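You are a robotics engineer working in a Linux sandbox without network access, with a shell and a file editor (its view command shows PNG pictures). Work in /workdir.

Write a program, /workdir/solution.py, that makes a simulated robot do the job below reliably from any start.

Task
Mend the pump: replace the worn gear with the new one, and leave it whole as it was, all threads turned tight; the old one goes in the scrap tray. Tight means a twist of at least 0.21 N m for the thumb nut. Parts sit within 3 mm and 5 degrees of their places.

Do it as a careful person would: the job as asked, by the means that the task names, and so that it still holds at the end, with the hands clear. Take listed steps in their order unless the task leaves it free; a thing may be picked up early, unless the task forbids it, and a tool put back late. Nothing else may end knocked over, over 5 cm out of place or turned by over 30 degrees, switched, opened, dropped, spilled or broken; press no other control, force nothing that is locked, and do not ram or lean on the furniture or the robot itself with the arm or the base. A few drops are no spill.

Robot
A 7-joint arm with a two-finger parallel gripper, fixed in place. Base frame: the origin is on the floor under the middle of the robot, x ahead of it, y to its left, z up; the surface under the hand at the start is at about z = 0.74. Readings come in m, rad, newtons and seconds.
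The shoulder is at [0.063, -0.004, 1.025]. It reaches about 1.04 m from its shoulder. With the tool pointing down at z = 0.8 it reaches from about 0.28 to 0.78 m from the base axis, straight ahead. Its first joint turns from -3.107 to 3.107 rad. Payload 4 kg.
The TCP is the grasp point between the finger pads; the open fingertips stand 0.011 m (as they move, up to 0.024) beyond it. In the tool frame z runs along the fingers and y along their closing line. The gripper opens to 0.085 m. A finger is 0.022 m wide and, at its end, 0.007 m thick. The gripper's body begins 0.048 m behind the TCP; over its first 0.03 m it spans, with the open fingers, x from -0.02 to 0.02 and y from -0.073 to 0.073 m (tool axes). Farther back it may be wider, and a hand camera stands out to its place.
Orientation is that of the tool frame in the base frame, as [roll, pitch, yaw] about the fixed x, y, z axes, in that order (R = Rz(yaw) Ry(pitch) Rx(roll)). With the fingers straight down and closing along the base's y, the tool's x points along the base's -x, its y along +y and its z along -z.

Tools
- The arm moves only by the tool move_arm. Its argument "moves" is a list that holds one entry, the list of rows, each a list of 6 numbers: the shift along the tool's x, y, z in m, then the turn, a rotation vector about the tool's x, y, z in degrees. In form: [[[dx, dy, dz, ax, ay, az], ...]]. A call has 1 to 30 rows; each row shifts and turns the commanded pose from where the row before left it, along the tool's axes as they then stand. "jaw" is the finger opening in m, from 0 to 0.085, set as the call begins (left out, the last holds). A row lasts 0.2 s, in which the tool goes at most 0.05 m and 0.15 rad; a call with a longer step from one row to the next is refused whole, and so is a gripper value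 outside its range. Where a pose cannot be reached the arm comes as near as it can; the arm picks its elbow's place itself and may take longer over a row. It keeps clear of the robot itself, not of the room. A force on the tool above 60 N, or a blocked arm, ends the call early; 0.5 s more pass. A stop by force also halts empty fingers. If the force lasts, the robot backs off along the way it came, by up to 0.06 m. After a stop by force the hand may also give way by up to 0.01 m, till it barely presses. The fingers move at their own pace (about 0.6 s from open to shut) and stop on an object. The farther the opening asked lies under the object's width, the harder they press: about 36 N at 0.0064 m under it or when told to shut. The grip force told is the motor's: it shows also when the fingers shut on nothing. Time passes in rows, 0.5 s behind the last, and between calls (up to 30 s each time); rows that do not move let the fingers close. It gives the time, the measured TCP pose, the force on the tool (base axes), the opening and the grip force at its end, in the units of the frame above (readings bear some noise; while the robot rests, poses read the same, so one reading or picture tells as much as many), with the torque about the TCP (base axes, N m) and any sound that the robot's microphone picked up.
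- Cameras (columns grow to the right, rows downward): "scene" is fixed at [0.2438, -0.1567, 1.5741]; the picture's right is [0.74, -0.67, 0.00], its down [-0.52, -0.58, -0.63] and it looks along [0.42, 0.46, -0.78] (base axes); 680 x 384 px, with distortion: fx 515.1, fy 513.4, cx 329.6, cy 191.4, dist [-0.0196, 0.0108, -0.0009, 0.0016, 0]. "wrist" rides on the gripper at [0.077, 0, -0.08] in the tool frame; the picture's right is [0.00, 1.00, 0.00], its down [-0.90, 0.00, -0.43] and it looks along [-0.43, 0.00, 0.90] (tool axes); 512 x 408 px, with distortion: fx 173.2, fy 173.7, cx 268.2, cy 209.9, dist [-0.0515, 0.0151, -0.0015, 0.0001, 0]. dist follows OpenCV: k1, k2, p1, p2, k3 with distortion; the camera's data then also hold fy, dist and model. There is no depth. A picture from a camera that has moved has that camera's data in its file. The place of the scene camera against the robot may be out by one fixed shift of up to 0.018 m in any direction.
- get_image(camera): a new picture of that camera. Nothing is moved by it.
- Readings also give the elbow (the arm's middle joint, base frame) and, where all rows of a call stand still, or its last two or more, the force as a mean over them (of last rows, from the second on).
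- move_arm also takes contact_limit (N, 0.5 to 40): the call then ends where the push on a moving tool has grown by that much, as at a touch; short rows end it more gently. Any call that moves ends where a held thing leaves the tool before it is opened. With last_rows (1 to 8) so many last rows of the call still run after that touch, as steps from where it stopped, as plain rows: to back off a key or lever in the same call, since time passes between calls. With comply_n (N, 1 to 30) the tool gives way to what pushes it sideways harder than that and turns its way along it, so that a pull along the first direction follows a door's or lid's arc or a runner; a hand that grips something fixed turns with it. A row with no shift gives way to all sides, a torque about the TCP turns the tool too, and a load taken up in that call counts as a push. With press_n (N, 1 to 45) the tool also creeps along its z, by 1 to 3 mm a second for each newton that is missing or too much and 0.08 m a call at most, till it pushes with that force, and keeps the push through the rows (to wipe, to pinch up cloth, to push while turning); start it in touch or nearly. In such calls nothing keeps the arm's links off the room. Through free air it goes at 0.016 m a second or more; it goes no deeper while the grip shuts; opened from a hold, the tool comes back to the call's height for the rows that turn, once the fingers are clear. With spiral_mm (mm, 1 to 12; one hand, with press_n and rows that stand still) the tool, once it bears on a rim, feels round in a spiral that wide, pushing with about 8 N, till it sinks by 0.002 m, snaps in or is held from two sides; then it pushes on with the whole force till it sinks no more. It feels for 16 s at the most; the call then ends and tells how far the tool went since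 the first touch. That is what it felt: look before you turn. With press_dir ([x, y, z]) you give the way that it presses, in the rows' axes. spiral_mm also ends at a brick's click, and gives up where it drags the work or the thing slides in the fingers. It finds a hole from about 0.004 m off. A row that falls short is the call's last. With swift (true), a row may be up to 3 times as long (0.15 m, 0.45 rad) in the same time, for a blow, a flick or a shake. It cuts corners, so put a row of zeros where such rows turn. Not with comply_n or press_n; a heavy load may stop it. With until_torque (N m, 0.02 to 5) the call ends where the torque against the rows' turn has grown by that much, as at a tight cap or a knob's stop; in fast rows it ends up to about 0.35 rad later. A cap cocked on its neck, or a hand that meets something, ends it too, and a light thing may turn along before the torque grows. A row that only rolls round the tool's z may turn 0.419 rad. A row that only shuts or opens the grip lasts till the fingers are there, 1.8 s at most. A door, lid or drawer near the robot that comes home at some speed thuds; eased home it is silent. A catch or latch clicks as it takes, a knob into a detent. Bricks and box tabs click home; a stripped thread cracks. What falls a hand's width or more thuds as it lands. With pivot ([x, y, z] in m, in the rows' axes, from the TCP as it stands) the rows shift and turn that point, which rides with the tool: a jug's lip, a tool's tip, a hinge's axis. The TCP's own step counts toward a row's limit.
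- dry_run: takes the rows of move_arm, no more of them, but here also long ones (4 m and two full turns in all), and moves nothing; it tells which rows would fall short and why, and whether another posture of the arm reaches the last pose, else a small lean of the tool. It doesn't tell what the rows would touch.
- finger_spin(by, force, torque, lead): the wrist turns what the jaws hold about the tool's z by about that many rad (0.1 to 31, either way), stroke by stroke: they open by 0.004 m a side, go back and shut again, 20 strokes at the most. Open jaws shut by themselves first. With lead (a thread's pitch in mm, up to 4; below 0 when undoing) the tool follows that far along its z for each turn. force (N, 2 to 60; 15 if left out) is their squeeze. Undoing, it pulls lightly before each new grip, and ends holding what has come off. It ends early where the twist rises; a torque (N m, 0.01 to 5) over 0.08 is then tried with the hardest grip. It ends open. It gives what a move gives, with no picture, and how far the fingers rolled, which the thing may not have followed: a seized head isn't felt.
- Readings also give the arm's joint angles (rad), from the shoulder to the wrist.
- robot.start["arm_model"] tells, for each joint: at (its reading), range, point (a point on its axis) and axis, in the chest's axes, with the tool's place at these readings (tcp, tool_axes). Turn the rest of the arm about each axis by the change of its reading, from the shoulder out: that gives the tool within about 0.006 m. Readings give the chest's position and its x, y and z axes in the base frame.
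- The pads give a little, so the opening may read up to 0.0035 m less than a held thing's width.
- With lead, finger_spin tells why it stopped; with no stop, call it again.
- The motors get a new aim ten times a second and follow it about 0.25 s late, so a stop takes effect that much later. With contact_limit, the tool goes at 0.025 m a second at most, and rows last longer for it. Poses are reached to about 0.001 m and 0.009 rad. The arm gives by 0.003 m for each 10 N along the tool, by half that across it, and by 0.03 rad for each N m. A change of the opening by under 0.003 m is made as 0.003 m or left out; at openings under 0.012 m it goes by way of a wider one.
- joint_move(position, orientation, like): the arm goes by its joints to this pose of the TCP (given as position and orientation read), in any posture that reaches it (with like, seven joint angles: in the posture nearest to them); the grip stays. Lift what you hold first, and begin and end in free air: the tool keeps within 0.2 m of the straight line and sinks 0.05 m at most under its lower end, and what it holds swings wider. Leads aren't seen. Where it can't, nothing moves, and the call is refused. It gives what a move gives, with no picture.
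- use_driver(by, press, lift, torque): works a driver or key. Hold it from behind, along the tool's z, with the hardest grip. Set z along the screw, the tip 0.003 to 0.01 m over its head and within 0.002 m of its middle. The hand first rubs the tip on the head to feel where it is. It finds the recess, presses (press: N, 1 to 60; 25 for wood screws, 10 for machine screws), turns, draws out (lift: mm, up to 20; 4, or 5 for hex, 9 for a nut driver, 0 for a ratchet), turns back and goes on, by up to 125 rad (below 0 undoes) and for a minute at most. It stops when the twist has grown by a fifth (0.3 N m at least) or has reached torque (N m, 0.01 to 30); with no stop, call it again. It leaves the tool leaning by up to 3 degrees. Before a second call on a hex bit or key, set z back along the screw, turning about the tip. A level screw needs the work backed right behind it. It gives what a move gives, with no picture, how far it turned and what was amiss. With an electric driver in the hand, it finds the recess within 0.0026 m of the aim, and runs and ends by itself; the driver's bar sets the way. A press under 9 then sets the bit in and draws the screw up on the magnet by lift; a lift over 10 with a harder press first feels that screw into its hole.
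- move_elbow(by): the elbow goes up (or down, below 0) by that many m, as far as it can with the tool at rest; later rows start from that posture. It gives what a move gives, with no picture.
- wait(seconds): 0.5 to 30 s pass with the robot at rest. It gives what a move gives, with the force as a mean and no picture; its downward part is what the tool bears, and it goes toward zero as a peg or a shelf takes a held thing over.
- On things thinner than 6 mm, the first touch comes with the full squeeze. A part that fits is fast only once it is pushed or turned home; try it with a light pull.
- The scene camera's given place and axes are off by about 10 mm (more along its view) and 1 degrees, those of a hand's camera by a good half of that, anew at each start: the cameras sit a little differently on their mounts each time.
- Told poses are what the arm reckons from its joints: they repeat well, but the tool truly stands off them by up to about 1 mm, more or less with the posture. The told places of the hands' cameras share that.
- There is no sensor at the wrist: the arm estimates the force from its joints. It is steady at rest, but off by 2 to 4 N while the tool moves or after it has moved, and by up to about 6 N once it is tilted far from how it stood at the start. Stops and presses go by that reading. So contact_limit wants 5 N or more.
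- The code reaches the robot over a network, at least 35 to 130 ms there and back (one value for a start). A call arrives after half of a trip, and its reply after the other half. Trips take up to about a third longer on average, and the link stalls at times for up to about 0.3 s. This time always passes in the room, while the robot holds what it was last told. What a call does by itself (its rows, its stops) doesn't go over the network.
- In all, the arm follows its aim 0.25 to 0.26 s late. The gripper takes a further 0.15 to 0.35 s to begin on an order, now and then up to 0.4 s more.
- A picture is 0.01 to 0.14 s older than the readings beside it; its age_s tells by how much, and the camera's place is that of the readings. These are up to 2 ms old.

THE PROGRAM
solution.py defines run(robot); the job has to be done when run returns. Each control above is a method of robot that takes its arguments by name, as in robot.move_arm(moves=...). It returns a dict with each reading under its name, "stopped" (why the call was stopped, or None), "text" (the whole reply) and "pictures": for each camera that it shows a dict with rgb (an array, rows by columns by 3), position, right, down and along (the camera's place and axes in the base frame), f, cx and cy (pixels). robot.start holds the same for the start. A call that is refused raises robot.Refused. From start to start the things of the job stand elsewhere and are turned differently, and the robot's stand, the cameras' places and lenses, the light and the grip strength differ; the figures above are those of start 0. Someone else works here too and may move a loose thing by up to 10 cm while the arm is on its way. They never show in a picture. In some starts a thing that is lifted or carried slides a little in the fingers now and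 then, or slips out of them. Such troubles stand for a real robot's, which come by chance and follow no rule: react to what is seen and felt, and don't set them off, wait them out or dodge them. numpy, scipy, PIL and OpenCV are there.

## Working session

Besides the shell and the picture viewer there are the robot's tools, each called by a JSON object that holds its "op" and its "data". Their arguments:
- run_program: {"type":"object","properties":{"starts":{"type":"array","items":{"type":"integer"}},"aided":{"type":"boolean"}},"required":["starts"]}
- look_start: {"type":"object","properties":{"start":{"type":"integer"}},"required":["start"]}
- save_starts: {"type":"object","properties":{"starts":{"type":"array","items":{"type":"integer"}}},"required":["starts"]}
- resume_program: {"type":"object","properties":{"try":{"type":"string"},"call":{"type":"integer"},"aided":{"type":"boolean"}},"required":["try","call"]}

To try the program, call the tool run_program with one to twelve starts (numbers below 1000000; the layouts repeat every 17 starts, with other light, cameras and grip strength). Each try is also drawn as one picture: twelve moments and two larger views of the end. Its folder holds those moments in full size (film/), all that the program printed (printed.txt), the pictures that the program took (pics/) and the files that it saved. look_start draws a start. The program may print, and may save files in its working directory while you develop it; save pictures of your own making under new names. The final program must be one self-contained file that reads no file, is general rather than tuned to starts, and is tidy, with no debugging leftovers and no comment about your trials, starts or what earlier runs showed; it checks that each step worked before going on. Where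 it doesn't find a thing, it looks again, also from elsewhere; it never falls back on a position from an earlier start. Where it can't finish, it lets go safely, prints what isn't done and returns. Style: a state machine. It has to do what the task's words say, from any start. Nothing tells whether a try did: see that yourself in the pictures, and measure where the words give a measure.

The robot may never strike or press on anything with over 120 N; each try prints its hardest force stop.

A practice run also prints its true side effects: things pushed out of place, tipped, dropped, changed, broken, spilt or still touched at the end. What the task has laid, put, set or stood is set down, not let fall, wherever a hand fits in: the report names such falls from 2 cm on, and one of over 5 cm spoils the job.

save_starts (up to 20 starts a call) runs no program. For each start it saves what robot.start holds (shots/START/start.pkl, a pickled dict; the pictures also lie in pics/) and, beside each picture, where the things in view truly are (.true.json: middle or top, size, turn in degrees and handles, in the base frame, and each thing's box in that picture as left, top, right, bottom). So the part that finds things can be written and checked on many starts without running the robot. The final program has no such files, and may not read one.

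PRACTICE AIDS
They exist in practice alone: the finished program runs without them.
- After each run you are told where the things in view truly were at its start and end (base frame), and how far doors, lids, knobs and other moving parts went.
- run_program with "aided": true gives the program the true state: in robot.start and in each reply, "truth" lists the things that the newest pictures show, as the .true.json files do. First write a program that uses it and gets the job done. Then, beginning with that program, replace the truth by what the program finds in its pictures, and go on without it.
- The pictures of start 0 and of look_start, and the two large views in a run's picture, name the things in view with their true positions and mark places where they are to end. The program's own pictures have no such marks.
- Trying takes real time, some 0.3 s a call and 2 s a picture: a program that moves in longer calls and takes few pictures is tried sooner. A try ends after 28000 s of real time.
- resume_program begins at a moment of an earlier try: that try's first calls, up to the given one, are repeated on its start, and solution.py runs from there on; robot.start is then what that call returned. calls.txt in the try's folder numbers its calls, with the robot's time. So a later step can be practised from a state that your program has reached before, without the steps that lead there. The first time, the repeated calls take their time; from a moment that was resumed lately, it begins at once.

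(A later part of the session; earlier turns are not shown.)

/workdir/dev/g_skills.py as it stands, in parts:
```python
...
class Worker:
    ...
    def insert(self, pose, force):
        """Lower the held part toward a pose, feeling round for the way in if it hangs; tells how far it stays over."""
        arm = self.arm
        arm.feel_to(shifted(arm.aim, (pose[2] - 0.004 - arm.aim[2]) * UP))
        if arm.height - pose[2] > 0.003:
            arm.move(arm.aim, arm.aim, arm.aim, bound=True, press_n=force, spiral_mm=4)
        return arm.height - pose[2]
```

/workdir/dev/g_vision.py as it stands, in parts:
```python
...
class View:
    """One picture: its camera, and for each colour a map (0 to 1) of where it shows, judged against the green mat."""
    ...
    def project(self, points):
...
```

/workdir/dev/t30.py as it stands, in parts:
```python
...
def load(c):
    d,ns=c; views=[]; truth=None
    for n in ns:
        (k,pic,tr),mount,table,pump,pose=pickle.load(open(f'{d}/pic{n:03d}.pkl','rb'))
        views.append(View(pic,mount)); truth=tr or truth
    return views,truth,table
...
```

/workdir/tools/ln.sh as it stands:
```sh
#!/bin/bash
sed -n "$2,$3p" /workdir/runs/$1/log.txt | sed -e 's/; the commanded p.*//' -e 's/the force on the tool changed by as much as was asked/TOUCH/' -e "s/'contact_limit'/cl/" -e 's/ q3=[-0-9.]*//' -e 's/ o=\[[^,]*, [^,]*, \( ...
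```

View /workdir/runs/038_start2/film.png

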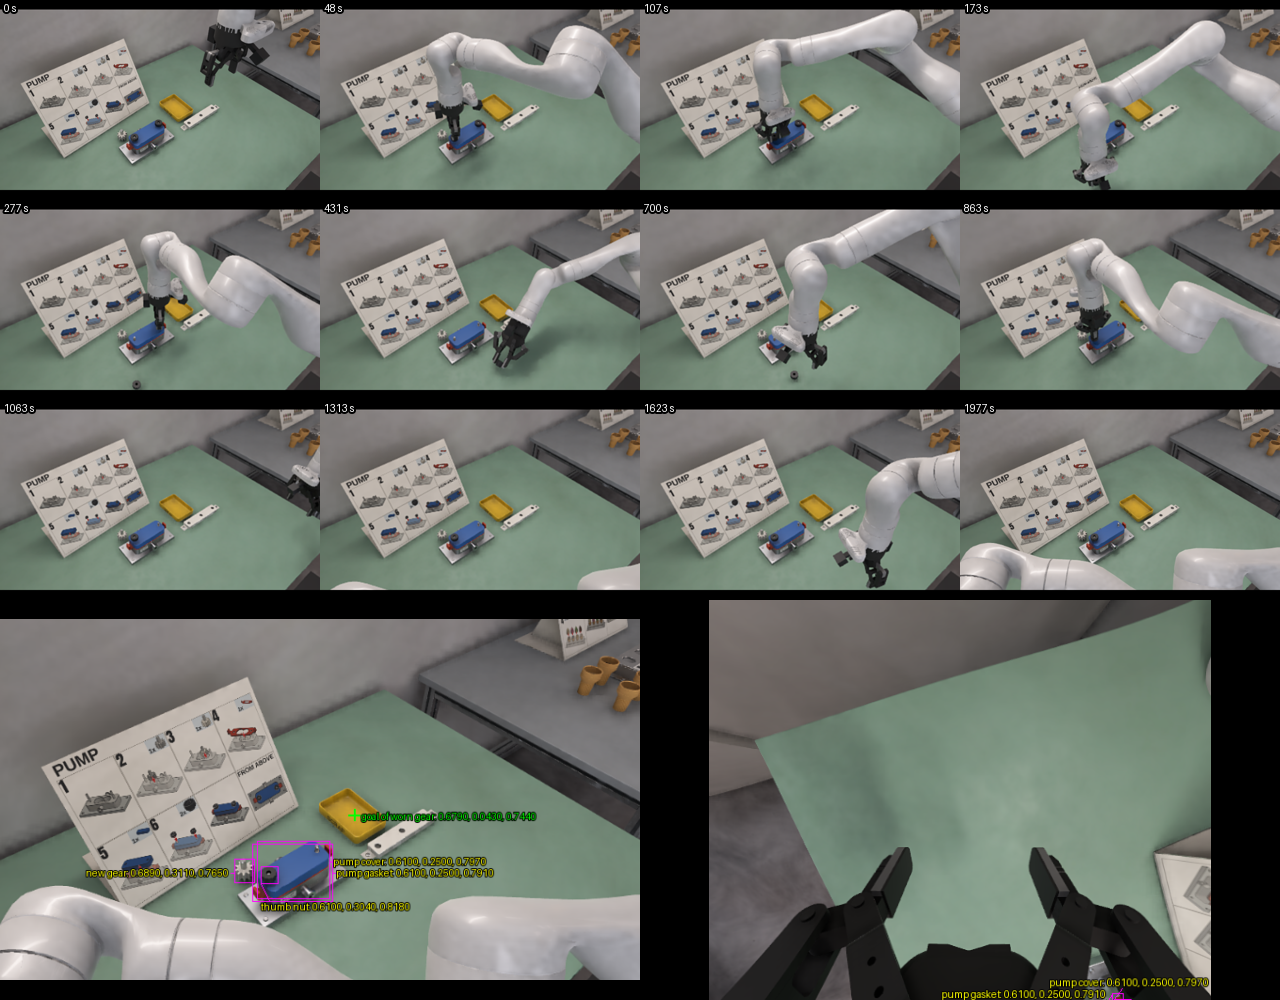

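```bash
cd /workdir/dev; time python3 t30.py 2>&1 | tail -90
```

```text
('027_start1', [161, 163, 165], 90, {0: 0.61, 180: 0.65, 52: 0.62, 90: 0.75})
('027_start1', [161, 163, 165, 169], 90, {0: 0.65, 180: 0.66, 52: 0.65, 90: 0.77})
('027_start1', [179, 181, 183], 90, {0: 0.66, 180: 0.67, 52: 0.73, 90: 0.78})
('027_start1', [179, 181, 183, 186], 90, {0: 0.6, 180: 0.57, 52: 0.7, 90: 0.76})
('027_start7', [92, 94, 96], 90, {0: 0.59, 180: 0.61, 52: 0.65, 90: 0.82})
('027_start7', [98, 100, 102], 90, {0: 0.6, 180: 0.63, 52: 0.66, 90: 0.81})
('027_start7', [98, 100, 102, 104], 90, {0: 0.61, 180: 0.65, 52: 0.71, 90: 0.8})
('027_start7', [116, 118, 120], 90, {0: 0.64, 180: 0.64, 52: 0.68, 90: 0.78})
('027_start7', [116, 118, 120, 123], 90, {0: 0.58, 180: 0.53, 52: 0.68, 90: 0.77})
('037_start0', [329, 331, 333], 51, {0: 0.67, 180: 0.64, 52: 0.72, 90: 0.62})
('037_start0', [335, 337, 339], 51, {0: 0.62, 180: 0.63, 52: 0.69, 90: 0.57})
('037_start0', [335, 337, 339, 341], 51, {0: 0.57, 180: 0.57, 52: 0.68, 90: 0.54})
('037_start0', [350, 352, 354], 52, {0: 0.68, 180: 0.68, 52: 0.75, 90: 0.67})
('037_start0', [350, 352, 354, 358], 52, {0: 0.67, 180: 0.62, 52: 0.75, 90: 0.65})
('037_start15', [392, 394, 396], 180, {0: 0.6, 180: 0.81, 52: 0.63, 90: 0.59})
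('037_start15', [398, 400, 402], 180, {0: 0.63, 180: 0.81, 52: 0.65, 90: 0.62})
('037_start15', [398, 400, 402, 406], 180, {0: 0.58, 180: 0.81, 52: 0.54, 90: 0.52})
('037_start15', [415, 417, 419], 180, {0: 0.63, 180: 0.81, 52: 0.65, 90: 0.63})
('037_start15', [421, 423, 425], 180, {0: 0.63, 180: 0.81, 52: 0.65, 90: 0.62})
('037_start15', [421, 423, 425, 427], 180, {0: 0.57, 180: 0.81, 52: 0.55, 90: 0.52})
('037_start15', [436, 438, 440], 90, {0: 0.6, 180: 0.6, 52: 0.65, 90: 0.77})
('037_start15', [436, 438, 440, 444], 90, {0: 0.59, 180: 0.51, 52: 0.66, 90: 0.78})
('037_start16', [403, 405, 407], 180, {0: 0.54, 180: 0.7, 52: 0.66, 90: 0.61})
('037_start16', [409, 411, 413], 180, {0: 0.68, 180: 0.77, 52: 0.68, 90: 0.64})
('037_start16', [415, 417, 419], 180, {0: 0.66, 180: 0.75, 52: 0.67, 90: 0.64})
('037_start16', [415, 417, 419, 422], 180, {0: 0.52, 180: 0.73, 52: 0.53, 90: 0.48})
('037_start16', [431, 433, 435], 90, {0: 0.65, 180: 0.66, 52: 0.66, 90: 0.8})
('037_start16', [431, 433, 435, 438], 90, {0: 0.62, 180: 0.54, 52: 0.67, 90: 0.79})
('038_start12', [166, 168, 170], 52, {0: 0.69, 180: 0.72, 52: 0.79, 90: 0.7})
('038_start12', [166, 168, 170, 174], 52, {0: 0.66, 180: 0.71, 52: 0.77, 90: 0.71})
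('038_start12', [225, 227, 229], 52, {0: 0.7, 180: 0.72, 52: 0.79, 90: 0.7})
('038_start12', [225, 227, 229, 231], 52, {0: 0.72, 180: 0.67, 52: 0.78, 90: 0.71})
('038_start12', [242, 244, 246], 52, {0: 0.71, 180: 0.7, 52: 0.79, 90: 0.7})
('038_start12', [242, 244, 246, 250], 52, {0: 0.74, 180: 0.68, 52: 0.8, 90: 0.7})
('038_start12', [380, 382, 384], 52, {0: 0.69, 180: 0.72, 52: 0.79, 90: 0.74})
('038_start12', [386, 388, 390], 52, {0: 0.71, 180: 0.73, 52: 0.81, 90: 0.74})
('038_start12', [386, 388, 390, 393], 52, {0: 0.72, 180: 0.7, 52: 0.79, 90: 0.73})
('038_start13', [174, 176, 178], 52, {0: 0.74, 180: 0.69, 52: 0.81, 90: 0.69})
('038_start13', [174, 176, 178, 180], 52, {0: 0.76, 180: 0.68, 52: 0.81, 90: 0.68})
('038_start13', [230, 232, 234], 52, {0: 0.71, 180: 0.72, 52: 0.8, 90: 0.69})
('038_start13', [230, 232, 234, 236], 52, {0: 0.74, 180: 0.7, 52: 0.8, 90: 0.69})
('038_start13', [247, 249, 251], 52, {0: 0.7, 180: 0.7, 52: 0.81, 90: 0.71})
('038_start13', [247, 249, 251, 254], 52, {0: 0.73, 180: 0.69, 52: 0.81, 90: 0.72})
('038_start13', [383, 385, 387], 52, {0: 0.72, 180: 0.7, 52: 0.81, 90: 0.71})
('038_start13', [389, 391, 393], 52, {0: 0.75, 180: 0.7, 52: 0.81, 90: 0.72})
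('038_start13', [389, 391, 393, 395], 52, {0: 0.77, 180: 0.69, 52: 0.81, 90: 0.7})
('038_start14', [173, 175, 177], 52, {0: 0.7, 180: 0.7, 52: 0.78, 90: 0.69})
('038_start14', [173, 175, 177, 179], 52, {0: 0.73, 180: 0.7, 52: 0.78, 90: 0.69})
('038_start14', [239, 241, 243], 52, {0: 0.71, 180: 0.74, 52: 0.76, 90: 0.68})
('038_start14', [245, 247, 249], 52, {0: 0.73, 180: 0.76, 52: 0.77, 90: 0.72})
('038_start14', [245, 247, 249, 252], 52, {0: 0.75, 180: 0.76, 52: 0.78, 90: 0.73})
('038_start14', [262, 264, 266], 52, {0: 0.7, 180: 0.7, 52: 0.77, 90: 0.67})
('038_start14', [262, 264, 266, 270], 52, {0: 0.72, 180: 0.69, 52: 0.76, 90: 0.66})
('038_start14', [494, 496, 498], 52, {0: 0.68, 180: 0.71, 52: 0.77, 90: 0.68})
('038_start14', [500, 502, 504], 52, {0: 0.68, 180: 0.72, 52: 0.76, 90: 0.69})
('038_start14', [500, 502, 504, 508], 52, {0: 0.71, 180: 0.71, 52: 0.77, 90: 0.69})
('038_start2', [222, 224, 226], 52, {0: 0.69, 180: 0.74, 52: 0.78, 90: 0.69})
('038_start2', [222, 224, 226, 228], 52, {0: 0.71, 180: 0.73, 52: 0.78, 90: 0.71})
('038_start2', [277, 279, 281], 52, {0: 0.69, 180: 0.74, 52: 0.78, 90: 0.69})
('038_start2', [277, 279, 281, 285], 52, {0: 0.72, 180: 0.73, 52: 0.78, 90: 0.71})
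('038_start2', [296, 298, 300], 52, {0: 0.72, 180: 0.71, 52: 0.78, 90: 0.71})
('038_start2', [296, 298, 300, 304], 52, {0: 0.74, 180: 0.71, 52: 0.79, 90: 0.7})
('038_start2', [380, 382, 384], 52, {0: 0.68, 180: 0.73, 52: 0.77, 90: 0.68})
('038_start2', [386, 388, 390], 52, {0: 0.67, 180: 0.72, 52: 0.76, 90: 0.68})
('038_start2', [470, 472, 474], 52, {0: 0.74, 180: 0.75, 52: 0.77, 90: 0.7})
('038_start2', [476, 478, 480], 52, {0: 0.75, 180: 0.75, 52: 0.78, 90: 0.71})
('038_start2', [476, 478, 480, 483], 52, {0: 0.76, 180: 0.71, 52: 0.78, 90: 0.71})
('038_start2', [492, 494, 496], 52, {0: 0.76, 180: 0.75, 52: 0.78, 90: 0.73})
('038_start2', [492, 494, 496, 500], 52, {0: 0.77, 180: 0.68, 52: 0.78, 90: 0.73})
('038_start27', [163, 165, 167], 52, {0: 0.68, 180: 0.72, 52: 0.77, 90: 0.7})
('038_start27', [163, 165, 167, 170], 52, {0: 0.71, 180: 0.68, 52: 0.78, 90: 0.71})
('038_start27', [228, 230, 232], 52, {0: 0.69, 180: 0.7, 52: 0.77, 90: 0.69})
('038_start27', [228, 230, 232, 235], 52, {0: 0.72, 180: 0.69, 52: 0.78, 90: 0.7})
('038_start27', [275, 277, 279], 52, {0: 0.71, 180: 0.71, 52: 0.76, 90: 0.71})
('038_start27', [281, 283, 285], 52, {0: 0.72, 180: 0.73, 52: 0.77, 90: 0.71})
('038_start27', [281, 283, 285, 288], 52, {0: 0.74, 180: 0.74, 52: 0.78, 90: 0.72})
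('038_start27', [356, 358, 360], 52, {0: 0.77, 180: 0.74, 52: 0.79, 90: 0.74})
('038_start27', [362, 364, 366], 52, {0: 0.78, 180: 0.76, 52: 0.79, 90: 0.74})
('038_start27', [362, 364, 366, 368], 52, {0: 0.78, 180: 0.74, 52: 0.78, 90: 0.74})
('038_start27', [377, 379, 381], 52, {0: 0.78, 180: 0.75, 52: 0.79, 90: 0.75})
('038_start27', [377, 379, 381, 385], 52, {0: 0.78, 180: 0.73, 52: 0.79, 90: 0.74})
('038_start7', [168, 170, 172], 52, {0: 0.71, 180: 0.73, 52: 0.81, 90: 0.69})
('038_start7', [168, 170, 172, 174], 52, {0: 0.69, 180: 0.73, 52: 0.8, 90: 0.7})
('038_start7', [248, 250, 252], 52, {0: 0.73, 180: 0.7, 52: 0.81, 90: 0.7})
('038_start7', [248, 250, 252, 255], 52, {0: 0.74, 180: 0.67, 52: 0.8, 90: 0.69})
('038_start7', [288, 290, 292], 51, {0: 0.75, 180: 0.68, 52: 0.82, 90: 0.71})
('038_start7', [288, 290, 292, 294], 51, {0: 0.76, 180: 0.67, 52: 0.8, 90: 0.68})
('038_start7', [396, 398, 400], 52, {0: 0.71, 180: 0.69, 52: 0.81, 90: 0.74})
('038_start7', [402, 404, 406], 52, {0: 0.7, 180: 0.7, 52: 0.81, 90: 0.73})
('038_start7', [402, 404, 406, 409], 52, {0: 0.71, 180: 0.67, 52: 0.79, 90: 0.72})
real	1m25.202s
user	2m44.081s
sys	0m1.022s
```

```bash
cd /workdir; tools/ln.sh 038_start14 425 535 200; echo ------; tools/ln.sh 038_start27 545 580 200
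```

```text
 [300] move7 {'jaw': 0.085} t=546.2 p=[0.4252 0.1067 0.9005] h=2.095 q7=0.68 F=[0.1, 0.0, 0.2] Mz=-0.04 w=0.0853 
 [301] image
 [302] move6 {'jaw': 0.085} t=548.2 p=[0.5458 0.0389 0.9006] h=2.094 q7=1.09 F=[-2.0, -0.3, -0.4] Mz=0.06 w=0.0853 
 [303] image
 [304] move6 {'jaw': 0.085} t=550.2 p=[0.5456 0.1776 0.9002] h=2.094 q7=0.90 F=[-0.5, 0.0, 0.5] Mz=0.06 w=0.0853 
 [305] image
 search thumb nut 3 0.81 [0.4831 0.1465 0.75 ] t0 y-6.1 | 0.80 [0.4841 0.1459 0.7534] t52 y142.9 | 0.79 [0.4834 0.1477 0.7534] t52 y-110.5
< identify 0.8445703077316284 [0.4831 0.1465 0.75 ] t0 askew False
 [306] move4 {'jaw': 0.044} t=553.0 p=[0.4822 0.1466 0.8128] h=2.094 q7=0.70 F=[-0.7, 1.1, 1.3] Mz=-0.09 w=0.0443 
 [307] move1 t=553.8 p=[0.4838 0.1461 0.813 ] h=2.094 q7=0.70 F=[-1.2, 2.0, 2.6] Mz=-0.15 w=0.0443 
 [308] move1 t=554.5 p=[0.4838 0.1461 0.813 ] h=2.094 q7=0.70 F=[-1.2, 2.0, 2.6] Mz=-0.14 w=0.0443 
 [309] image
 search thumb nut 4 0.79 [0.483 0.1469 0.75 ] t0 y-7.7 | 0.77 [0.4834 0.1457 0.7534] t53 y114.8 | 0.77 [0.4834 0.1477 0.7534] t52 y-113.1
< identify 0.8205559539794922 [0.483 0.1469 0.75 ] t0 askew False
 [310] move1 t=556.2 p=[0.4832 0.1472 0.8131] h=2.092 q7=0.70 F=[-1.7, 1.5, 1.6] Mz=-0.07 w=0.0443 
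 [311] move10 {cl: 8} t=558.7 p=[0.4832 0.1476 0.7682] h=2.094 q7=0.68 F=[-1.9, -0.2, 1.2] Mz=0.08 w=0.0443 
 [312] move1 {'jaw': 0} t=560.4 p=[0.4832 0.1476 0.7684] h=2.094 q7=0.67 F=[-0.9, -0.3, 2.5] Mz=0.05 w=0.0275 
> lift thumb nut (real 915)
 [313] move7 {cl: 15} t=562.3 p=[0.4834 0.147 0.7992] h=2.094 q7=0.69 F=[0.5, -0.9, 0.0] Mz=0.11 w=0.0275 
< lift [-0.0004 0. 0.0279] tilt 179.9 yaw 127.7 Grip(width=0.0275, opening=0.044, low=0.0035, high=0.0165, cost=0)
## FETCHED
> park (real 918)
 [314] move6 t=564.2 p=[0.4995 0.1977 0.7937] h=2.094 q7=0.68 F=[-0.8, 0.8, 2.0] Mz=-0.04 w=0.0275 
 [315] move8 {cl: 7} t=565.5 p=[0.4999 0.1974 0.7874] h=2.094 q7=0.68 F=[-1.4, -0.7, 1.4] Mz=0.19 w=0.0275 stopped in row 4: TOUCH
!! SETBACK the thumb nut met something on the way down
> get_clear (real 924)
 [316] move19 {cl: 15} t=569.8 p=[0.5003 0.1979 0.8805] h=2.094 q7=0.74 F=[1.1, -0.6, -0.4] Mz=-0.15 w=0.0275 
> park (real 932)
 [317] move6 t=571.8 p=[0.4403 0.2784 0.7931] h=2.358 q7=0.71 F=[1.2, 0.9, 0.7] Mz=0.23 w=0.0275 
 [318] move8 {cl: 7} t=573.9 p=[0.4407 0.2781 0.7684] h=2.358 q7=0.70 F=[-0.1, -0.8, 2.1] Mz=0.06 w=0.0275 stopped in row 8: TOUCH
 [319] move1 {'jaw': 0.044} t=574.8 p=[0.4407 0.278 0.7684] h=2.358 q7=0.70 F=[0.1, -0.7, 1.5] Mz=0.07 w=0.0443 
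 [320] move1 t=575.5 p=[0.4409 0.2785 0.8135] h=2.358 q7=0.72 F=[0.6, 0.7, -0.3] Mz=0.13 w=0.0443 
> pick thumb nut (real 941)
 [321] move4 {'jaw': 0.085} t=577.1 p=[0.3923 0.2446 0.9003] h=2.358 q7=0.67 F=[-1.4, 0.3, 0.1] Mz=0.08 w=0.0853 
 [322] image 
 T thumb nut [0.439, 0.28, 0.749] y64.0 t0
 [323] move6 {'jaw': 0.085} t=579.1 p=[0.5131 0.1763 0.8997] h=2.358 q7=1.06 F=[-1.4, 0.0, 0.0] Mz=0.1 w=0.0853 
 [324] image
 [325] move6 {'jaw': 0.085} t=581.1 p=[0.5127 0.3149 0.9001] h=2.358 q7=0.99 F=[-0.1, 0.4, 1.3] Mz=0.07 w=0.0853 
 [326] image
 search thumb nut 3 0.85 [0.5024 0.1958 0.75 ] t180 y-175.4 | 0.84 [0.5008 0.197 0.75 ] t0 y8.2 | 0.83 [0.5003 0.1953 0.7534] t52 y71.6
< identify 0.8652835178375244 [0.5008 0.197 0.75 ] t0 askew False
 [327] move6 {'jaw': 0.085} t=583.4 p=[0.4528 0.1658 0.9007] h=2.356 q7=0.90 F=[-0.2, 0.3, -1.6] Mz=0.1 w=0.0853 
 [328] image
 [329] move6 {'jaw': 0.085} t=585.6 p=[0.5722 0.0948 0.9002] h=2.356 q7=1.31 F=[-0.7, -0.4, 0.1] Mz=0.02 w=0.0853 
 [330] image
 [331] move6 {'jaw': 0.085} t=587.6 p=[0.5731 0.2352 0.901 ] h=2.356 q7=1.18 F=[-1.5, 1.3, 1.5] Mz=0.17 w=0.0853 
 [332] image
 search thumb nut 3 0.81 [0.5013 0.1964 0.75 ] t0 y-2.3 | 0.79 [0.5015 0.1955 0.7534] t52 y112.6 | 0.79 [0.5017 0.1976 0.7534] t52 y-110.4
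< identify 0.8399702000617981 [0.5013 0.1964 0.75 ] t0 askew False
 [333] move5 {'jaw': 0.044} t=590.2 p=[0.5012 0.1969 0.8128] h=2.098 q7=0.69 F=[-1.1, 0.1, -0.2] Mz=0.06 w=0.0443 
 [334] image
 search thumb nut 4 0.78 [0.5012 0.1969 0.75 ] t0 y0.4 | 0.76 [0.5017 0.1976 0.7534] t52 y-108.6 | 0.76 [0.5015 0.1956 0.7534] t52 y110.3
< identify 0.8126119065284729 [0.5012 0.1969 0.75 ] t0 askew False
 [335] move9 {cl: 8} t=593.3 p=[0.5015 0.1964 0.7682] h=2.098 q7=0.68 F=[0.2, -0.4, 0.8] Mz=0.04 w=0.0443 
 [336] move1 {'jaw': 0} t=594.5 p=[0.5015 0.1964 0.7681] h=2.098 q7=0.68 F=[0.2, -0.4, 0.8] Mz=0.04 w=0.0267 
> lift thumb nut (real 971)
 [337] move7 {cl: 15} t=596.4 p=[0.5011 0.1967 0.7984] h=2.098 q7=0.69 F=[0.4, -1.5, -0.7] Mz=0.02 w=0.0267 
< lift [0.0005 0. 0.0276] tilt 180.0 yaw 119.9 Grip(width=0.0275, opening=0.044, low=0.0035, high=0.0165, cost=0)
## FETCHED
> park (real 974)
 [338] move7 t=598.5 p=[0.4411 0.2768 0.7933] h=2.36 q7=0.71 F=[-2.5, -0.7, 1.8] Mz=0.24 w=0.0267 
 [339] move8 {cl: 7} t=599.8 p=[0.4418 0.2767 0.7871] h=2.358 q7=0.71 F=[-0.1, -0.4, 1.1] Mz=0.11 w=0.0267 stopped in row 4: TOUCH
!! SETBACK the thumb nut met something on the way down
> get_clear (real 980)
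 [340] move19 {cl: 15} t=604.2 p=[0.4416 0.2759 0.8805] h=2.358 q7=0.77 F=[-2.0, 0.0, 0.1] Mz=0.07 w=0.0267 
> park (real 988)
 [341] move7 t=606.2 p=[0.5525 0.3312 0.7926] h=1.829 q7=0.53 F=[-0.9, 0.0, 0.9] Mz=0.11 w=0.0267 
 [342] move8 {cl: 7} t=608.3 p=[0.5528 0.3321 0.7681] h=1.831 q7=0.52 F=[0.3, 0.6, 1.6] Mz=-0.04 w=0.0267 stopped in row 8: TOUCH
 [343] move1 {'jaw': 0.044} t=609.3 p=[0.5528 0.3322 0.768 ] h=1.831 q7=0.52 F=[0.5, 0.8, 1.2] Mz=-0.03 w=0.044 
 [344] move1 t=610.3 p=[0.5535 0.3324 0.813 ] h=1.831 q7=0.55 F=[-2.0, 0.3, 0.3] Mz=-0.01 w=0.044 
> pick thumb nut (real 997)
 [345] move5 {'jaw': 0.085} t=612.0 p=[0.4847 0.2889 0.9008] h=1.833 q7=0.41 F=[1.0, 0.7, 0.0] Mz=-0.08 w=0.0853 
 [346] image 
 T thumb nut [0.552, 0.335, 0.749] y180.0 t0
 [347] move6 {'jaw': 0.085} t=614.0 p=[0.605 0.2194 0.9003] h=1.831 q7=0.79 F=[0.2, 0.7, 0.3] Mz=0.1 w=0.0853 
 [348] image
 [349] move6 {'jaw': 0.085} t=616.2 p=[0.604 0.3587 0.9004] h=1.833 q7=0.79 F=[-0.8, -0.6, -0.8] Mz=0.08 w=0.0853 
 [350] image
 search thumb nut 3 0.78 [0.4402 0.277 0.7539] t89 y125.8 | 0.78 [0.4415 0.2782 0.75 ] t0 y-3.8 | 0.78 [0.4388 0.2765 0.75 ] t180 y180.0
< identify 0.8091469097137451 [0.4415 0.2782 0.75 ] t0 askew False
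 [351] move8 {'jaw': 0.085} t=619.1 p=[0.3738 0.2347 0.8998] h=1.831 q7=0.12 F=[-0.5, 0.2, 0.6] Mz=-0.04 w=0.0853 
 [352] image
 [353] move6 {'jaw': 0.085} t=621.3 p=[0.4931 0.1653 0.9003] h=1.832 q7=0.51 F=[-0.6, 0.6, -0.7] Mz=0.22 w=0.0853 
 [354] image
 [355] move6 {'jaw': 0.085} t=623.3 p=[0.4928 0.3051 0.9004] h=1.832 q7=0.41 F=[-1.9, -0.7, -0.2] Mz=0.02 w=0.0853 
 [356] image
 search thumb nut 3 0.81 [0.4411 0.2776 0.75 ] t0 y-0.5 | 0.79 [0.4414 0.2765 0.7534] t53 y115.7 | 0.79 [0.4421 0.2771 0.7534] t52 y151.1
< identify 0.8364947128295899 [0.4411 0.2776 0.75 ] t0 askew False
 [357] move6 {'jaw': 0.044} t=626.4 p=[0.4412 0.2774 0.8127] h=2.353 q7=0.71 F=[1.2, -0.2, 1.4] Mz=-0.17 w=0.0443 
 [358] image
 search thumb nut 4 0.78 [0.441 0.2781 0.75 ] t0 y-0.3 | 0.76 [0.4414 0.2767 0.7533] t53 y128.8 | 0.76 [0.4421 0.2774 0.7534] t52 y152.6
< identify 0.8116779613494873 [0.441 0.2781 0.75 ] t0 askew False
 [359] move1 t=628.0 p=[0.4418 0.2782 0.8129] h=2.362 q7=0.72 F=[0.6, 0.5, 0.6] Mz=-0.21 w=0.0443 
 [360] move1 t=628.7 p=[0.4406 0.2783 0.8132] h=2.353 q7=0.71 F=[-0.3, -0.4, 0.2] Mz=-0.09 w=0.0443 
 [361] move10 {cl: 8} t=631.3 p=[0.4407 0.2778 0.7686] h=2.352 q7=0.69 F=[-0.4, 0.6, 1.0] Mz=0.02 w=0.044 
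 [362] move1 {'jaw': 0} t=633.1 p=[0.4407 0.2778 0.7688] h=2.354 q7=0.69 F=[-0.4, 0.7, 1.1] Mz=0.0 w=0.0275 
> lift thumb nut (real 1031)
 [363] move7 {cl: 15} t=635.1 p=[0.441 0.2779 0.7991] h=2.354 q7=0.71 F=[0.0, 0.8, -2.1] Mz=-0.04 w=0.0275 
< lift [-0.0002 0. 0.0283] tilt 179.6 yaw 135.1 Grip(width=0.0275, opening=0.044, low=0.0035, high=0.0165, cost=0)
## FETCHED
> park (real 1034)
 [364] move8 t=637.5 p=[0.5525 0.3327 0.7944] h=1.831 q7=0.53 F=[-0.4, -0.7, -0.9] Mz=0.01 w=0.0275 
 [365] move8 {cl: 7} t=638.7 p=[0.5527 0.3329 0.7877] h=1.833 q7=0.53 F=[-1.4, 0.8, 1.2] Mz=0.02 w=0.0275 stopped in row 3: TOUCH
!! SETBACK the thumb nut met something on the way down
> get_clear (real 1041)
 [366] move19 {cl: 15} t=643.0 p=[0.5533 0.3337 0.8807] h=1.833 q7=0.58 F=[-0.6, 0.7, -1.6] Mz=0.13 w=0.0275 
> park (real 1049)
 [367] move6 t=644.9 p=[0.4601 0.3776 0.7938] h=1.835 q7=0.26 F=[-0.1, -0.6, 1.2] Mz=-0.05 w=0.0275 
 [368] move8 {cl: 7} t=647.0 p=[0.461 0.3774 0.7687] h=1.835 q7=0.26 F=[-0.7, -0.6, 0.6] Mz=0.09 w=0.0273 stopped in row 8: TOUCH
 [369] move1 {'jaw': 0.044} t=648.6 p=[0.461 0.3774 0.7686] h=1.835 q7=0.26 F=[-0.7, -0.3, -0.1] Mz=0.1 w=0.0443 
------
 T thumb nut [0.457, 0.322, 0.752] y-141.0 t52
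 [378] move6 {'jaw': 0.085} t=732.9 p=[0.4602 0.2732 0.9001] h=-0.523 q7=-0.54 F=[-0.7, 0.4, 1.1] Mz=0.02 w=0.0851 
 [379] image
 [380] move6 {'jaw': 0.085} t=735.1 p=[0.4594 0.413 0.8993] h=-0.523 q7=-0.84 F=[-0.3, -0.1, 0.2] Mz=0.24 w=0.0851 
 [381] image
 search thumb nut 3 0.79 [0.4573 0.3225 0.7526] t53 y-64.4 | 0.79 [0.4571 0.3223 0.7526] t53 y-44.9 | 0.78 [0.458 0.3208 0.7492] t0 y-4.4
< identify 0.813230721950531 [0.458 0.3208 0.7492] t0 askew False
 [382] move5 {'jaw': 0.044} t=738.1 p=[0.4587 0.32 0.8128] h=-0.525 q7=-0.55 F=[0.2, -0.7, 1.8] Mz=0.13 w=0.0445 
 [383] move1 t=738.9 p=[0.4584 0.3212 0.813 ] h=-0.523 q7=-0.55 F=[1.0, -0.2, 2.1] Mz=0.06 w=0.0445 
 [384] move1 t=739.6 p=[0.4582 0.3209 0.8118] h=-0.523 q7=-0.55 F=[1.0, 0.0, 1.6] Mz=0.12 w=0.0441 
 [385] image
 search thumb nut 4 0.79 [0.4574 0.3224 0.7526] t53 y-69.1 | 0.78 [0.457 0.3222 0.7525] t53 y-39.1 | 0.78 [0.4579 0.3207 0.7492] t0 y-1.2
< identify 0.8104984450340271 [0.4579 0.3207 0.7492] t0 askew False
 [386] move9 {cl: 8} t=743.0 p=[0.4575 0.3201 0.7664] h=-0.525 q7=-0.51 F=[-0.7, 0.2, 0.6] Mz=0.23 w=0.0445 
 [387] move1 {'jaw': 0} t=744.1 p=[0.4579 0.3206 0.7665] h=-0.525 q7=-0.51 F=[0.0, 0.8, 0.5] Mz=0.2 w=0.03 
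> lift thumb nut (real 1137)
 [388] move7 {cl: 15} t=746.1 p=[0.4579 0.3208 0.7968] h=-0.523 q7=-0.53 F=[-0.6, 0.3, 1.5] Mz=0.09 w=0.03 
< lift [-0. -0. 0.0268] tilt 180.0 yaw -28.9 Grip(width=0.0275, opening=0.044, low=0.0035, high=0.0165, cost=0)
 [389] move28 t=752.3 p=[0.61 0.2466 0.8657] h=2.92 q7=2.57 F=[-1.7, 0.5, 1.0] Mz=0.16 w=0.03 
 [390] move1 t=753.1 p=[0.61 0.2469 0.8672] h=2.92 q7=2.57 F=[-1.1, 0.7, 0.6] Mz=0.14 w=0.03 
 [391] move1 t=753.9 p=[0.6105 0.246 0.8673] h=2.92 q7=2.57 F=[-0.6, 1.2, 1.0] Mz=0.1 w=0.03 
> insert (real 1148)
 [392] move6 {cl: 7} t=755.7 p=[0.6107 0.2464 0.8476] h=2.92 q7=2.57 F=[-1.1, 0.5, 2.3] Mz=0.17 w=0.03 stopped in row 6: TOUCH
 [393] move3 {'press_n': 6, 'spiral_mm': 4} t=763.7 p=[0.61 0.2572 0.8465] h=2.921 q7=2.54 F=[-0.8, 2.4, 8.1] Mz=0.08 w=0.03 the tool went since the first touch: [-0.0007, 0.0109, -0.0012]
< insert 5.0 mm
 [394] move13 {'press_n': 5} t=771.7 p=[0.6105 0.2506 0.8404] h=-2.088 q7=-2.00 F=[-2.9, -4.3, 4.4] Mz=0.1 w=0.0296 
 [395] move1 t=772.4 p=[0.6099 0.2525 0.8442] h=-2.086 q7=-2.00 F=[0.1, -1.0, 2.3] Mz=0.1 w=0.0296 
!! SETBACK the thumb nut doesn't take the thread
> get_clear (real 1173)
 [396] move7 {cl: 15} t=774.5 p=[0.6101 0.2556 0.8784] h=-2.08 q7=-2.03 F=[-0.4, -0.8, 0.2] Mz=0.15 w=0.0296 
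> park (real 1176)
 [397] move7 t=776.6 p=[0.4569 0.3238 0.7891] h=-1.826 q7=-1.80 F=[-0.1, -0.4, 0.3] Mz=0.11 w=0.0296 
 [398] move8 {cl: 7} t=778.7 p=[0.4585 0.3229 0.7661] h=-1.826 q7=-1.76 F=[0.5, -0.2, 1.9] Mz=0.05 w=0.0296 stopped in row 8: TOUCH
 [399] move1 {'jaw': 0.044} t=780.0 p=[0.4585 0.3229 0.766 ] h=-1.826 q7=-1.76 F=[0.6, 0.2, 1.1] Mz=0.05 w=0.0441 
 [400] move1 t=780.7 p=[0.458 0.323 0.8115] h=-1.826 q7=-1.81 F=[-0.5, 0.2, 0.2] Mz=0.08 w=0.0441 
> fit_nuts (real 1182)
```

```bash
cd /workdir/dev; python3 - <<'E'
import pickle,numpy as np
R=pickle.load(open('nutcases.pkl','rb'))
up=[r for r in R if r[2]<10]
print(len(up))
for k in (180,52,90): print(k,np.percentile([r[3][0]-r[3][k] for r in up],[0,1,2,5,10,25,50,100]).round(3))
for r in sorted(up,key=lambda r:r[3][0]-r[3][52])[:25]: print(r)
t=[r for r in R if 45<r[2]<60]
print(len(t),np.percentile([r[3][52]-r[3][0] for r in t],[0,1,2,5,10,25,50,100]).round(3))
E
grep -h "move1 {'jaw': 0}" /workdir/runs/038_start27/log.txt | awk '{print $NF}' | sort | uniq -c;  grep -h "move1 {'jaw': 0}" /workdir/runs/038_start2/log.txt | awk '{print $NF}' | sort | uniq -c
```

```text
236
180 [-0.01   0.01   0.017  0.03   0.04   0.05   0.1    0.21 ]
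52 [-0.02  0.01  0.01  0.01  0.02  0.02  0.03  0.05]
90 [0.    0.034 0.04  0.05  0.05  0.06  0.08  0.13 ]
('038_start7', [305, 307, 309], 0, {0: 0.77, 180: 0.64, 52: 0.79, 90: 0.74})
('038_start7', [201, 203, 205, 207], 0, {0: 0.1, 180: 0.08, 52: 0.12, 90: 0.1})
('038_start14', [224, 226, 228], 0, {0: 0.82, 180: 0.78, 52: 0.81, 90: 0.75})
('038_start2', [178, 180, 182, 184], 0, {0: 0.11, 180: 0.09, 52: 0.1, 90: 0.09})
('026_start0', [94, 96, 98, 100], 0, {0: 0.77, 180: 0.73, 52: 0.76, 90: 0.71})
('037_start1', [302, 304, 306], 0, {0: 0.78, 180: 0.76, 52: 0.77, 90: 0.72})
('037_start16', [387, 389, 391], 0, {0: 0.81, 180: 0.72, 52: 0.8, 90: 0.73})
('038_start14', [156, 158, 160], 0, {0: 0.8, 180: 0.75, 52: 0.79, 90: 0.72})
('038_start14', [156, 158, 160, 163], 0, {0: 0.79, 180: 0.72, 52: 0.78, 90: 0.73})
('038_start14', [282, 284, 286, 290], 0, {0: 0.77, 180: 0.74, 52: 0.76, 90: 0.72})
('038_start14', [295, 297, 299], 0, {0: 0.81, 180: 0.77, 52: 0.8, 90: 0.73})
('038_start14', [352, 354, 356, 358], 0, {0: 0.78, 180: 0.74, 52: 0.77, 90: 0.73})
('038_start2', [321, 323, 325, 328], 0, {0: 0.79, 180: 0.72, 52: 0.78, 90: 0.74})
('038_start2', [358, 360, 362], 0, {0: 0.8, 180: 0.74, 52: 0.79, 90: 0.76})
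('038_start2', [358, 360, 362, 364], 0, {0: 0.79, 180: 0.7, 52: 0.78, 90: 0.73})
('038_start27', [181, 183, 185, 187], 0, {0: 0.8, 180: 0.67, 52: 0.79, 90: 0.72})
('026_start14', [366, 368, 370], 0, {0: 0.82, 180: 0.76, 52: 0.8, 90: 0.76})
('028_start11', [356, 358, 360, 362], 0, {0: 0.82, 180: 0.69, 52: 0.8, 90: 0.75})
('028_start6', [469, 471, 473], 0, {0: 0.82, 180: 0.76, 52: 0.8, 90: 0.77})
('037_start15', [261, 263, 265], 0, {0: 0.82, 180: 0.7, 52: 0.8, 90: 0.75})
('037_start16', [277, 279, 281, 284], 0, {0: 0.82, 180: 0.72, 52: 0.8, 90: 0.74})
('037_start16', [447, 449, 451], 0, {0: 0.82, 180: 0.74, 52: 0.8, 90: 0.73})
('037_start5', [352, 354, 356], 0, {0: 0.82, 180: 0.67, 52: 0.8, 90: 0.74})
('038_start12', [200, 202, 204], 0, {0: 0.82, 180: 0.66, 52: 0.8, 90: 0.72})
('038_start12', [219, 221, 223], 0, {0: 0.82, 180: 0.66, 52: 0.8, 90: 0.74})
67 [0.    0.007 0.01  0.01  0.02  0.05  0.07  0.11 ]
      4 w=0.0268
     12 w=0.0272
     16 w=0.0276
      9 w=0.0279
      2 w=0.03
      3 w=0.0269
     10 w=0.0272
     15 w=0.0275
      7 w=0.0282
      2 w=0.0288
```

```bash
cd /workdir/dev; cat > t31.py <<'E'
import sys,pickle
sys.path.insert(0,'/workdir/dev')
from g_job import *
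from PIL import Image
rows=[]
for d,ns in [('038_start27',[377,379,381,385]),('038_start2',[492,494,496,500]),('038_start14',[301,303,305,309]),('038_start7',[168,170,172,174])]:
    row=[];truth=None
    L=[pickle.load(open(f'/workdir/runs/{d}/pic{n:03d}.pkl','rb')) for n in ns]
    for (k,pic,tr),mount,table,pump,pose in L: truth=tr or truth
    views=[View(l[0][1],l[1]) for l in L]
    mid=np.mean([v.origin for v in views],0)
    t=min([t for t in truth if t['name']=='thumb nut'],key=lambda t:np.linalg.norm((t['centre']-mid)[:2]))
    print(d,t['tilt'])
    for l,v in zip(L,views):
        u,w=v.project(np.array(t['centre'])).astype(int)
        c=l[0][1]['rgb'][max(w-24,0):w+24,max(u-24,0):u+24].astype(float)
        c=(np.clip(c/140,0,1)**0.6*255).astype(np.uint8)
        row.append(cv2.resize(c,(288,288),interpolation=cv2.INTER_CUBIC))
    rows.append(np.hstack(row))
Image.fromarray(np.vstack(rows)).save('/workdir/view/nuts_tilt.png')
E
python3 t31.py
```

```text
038_start27 52
038_start2 52
038_start14 0
038_start7 52
```

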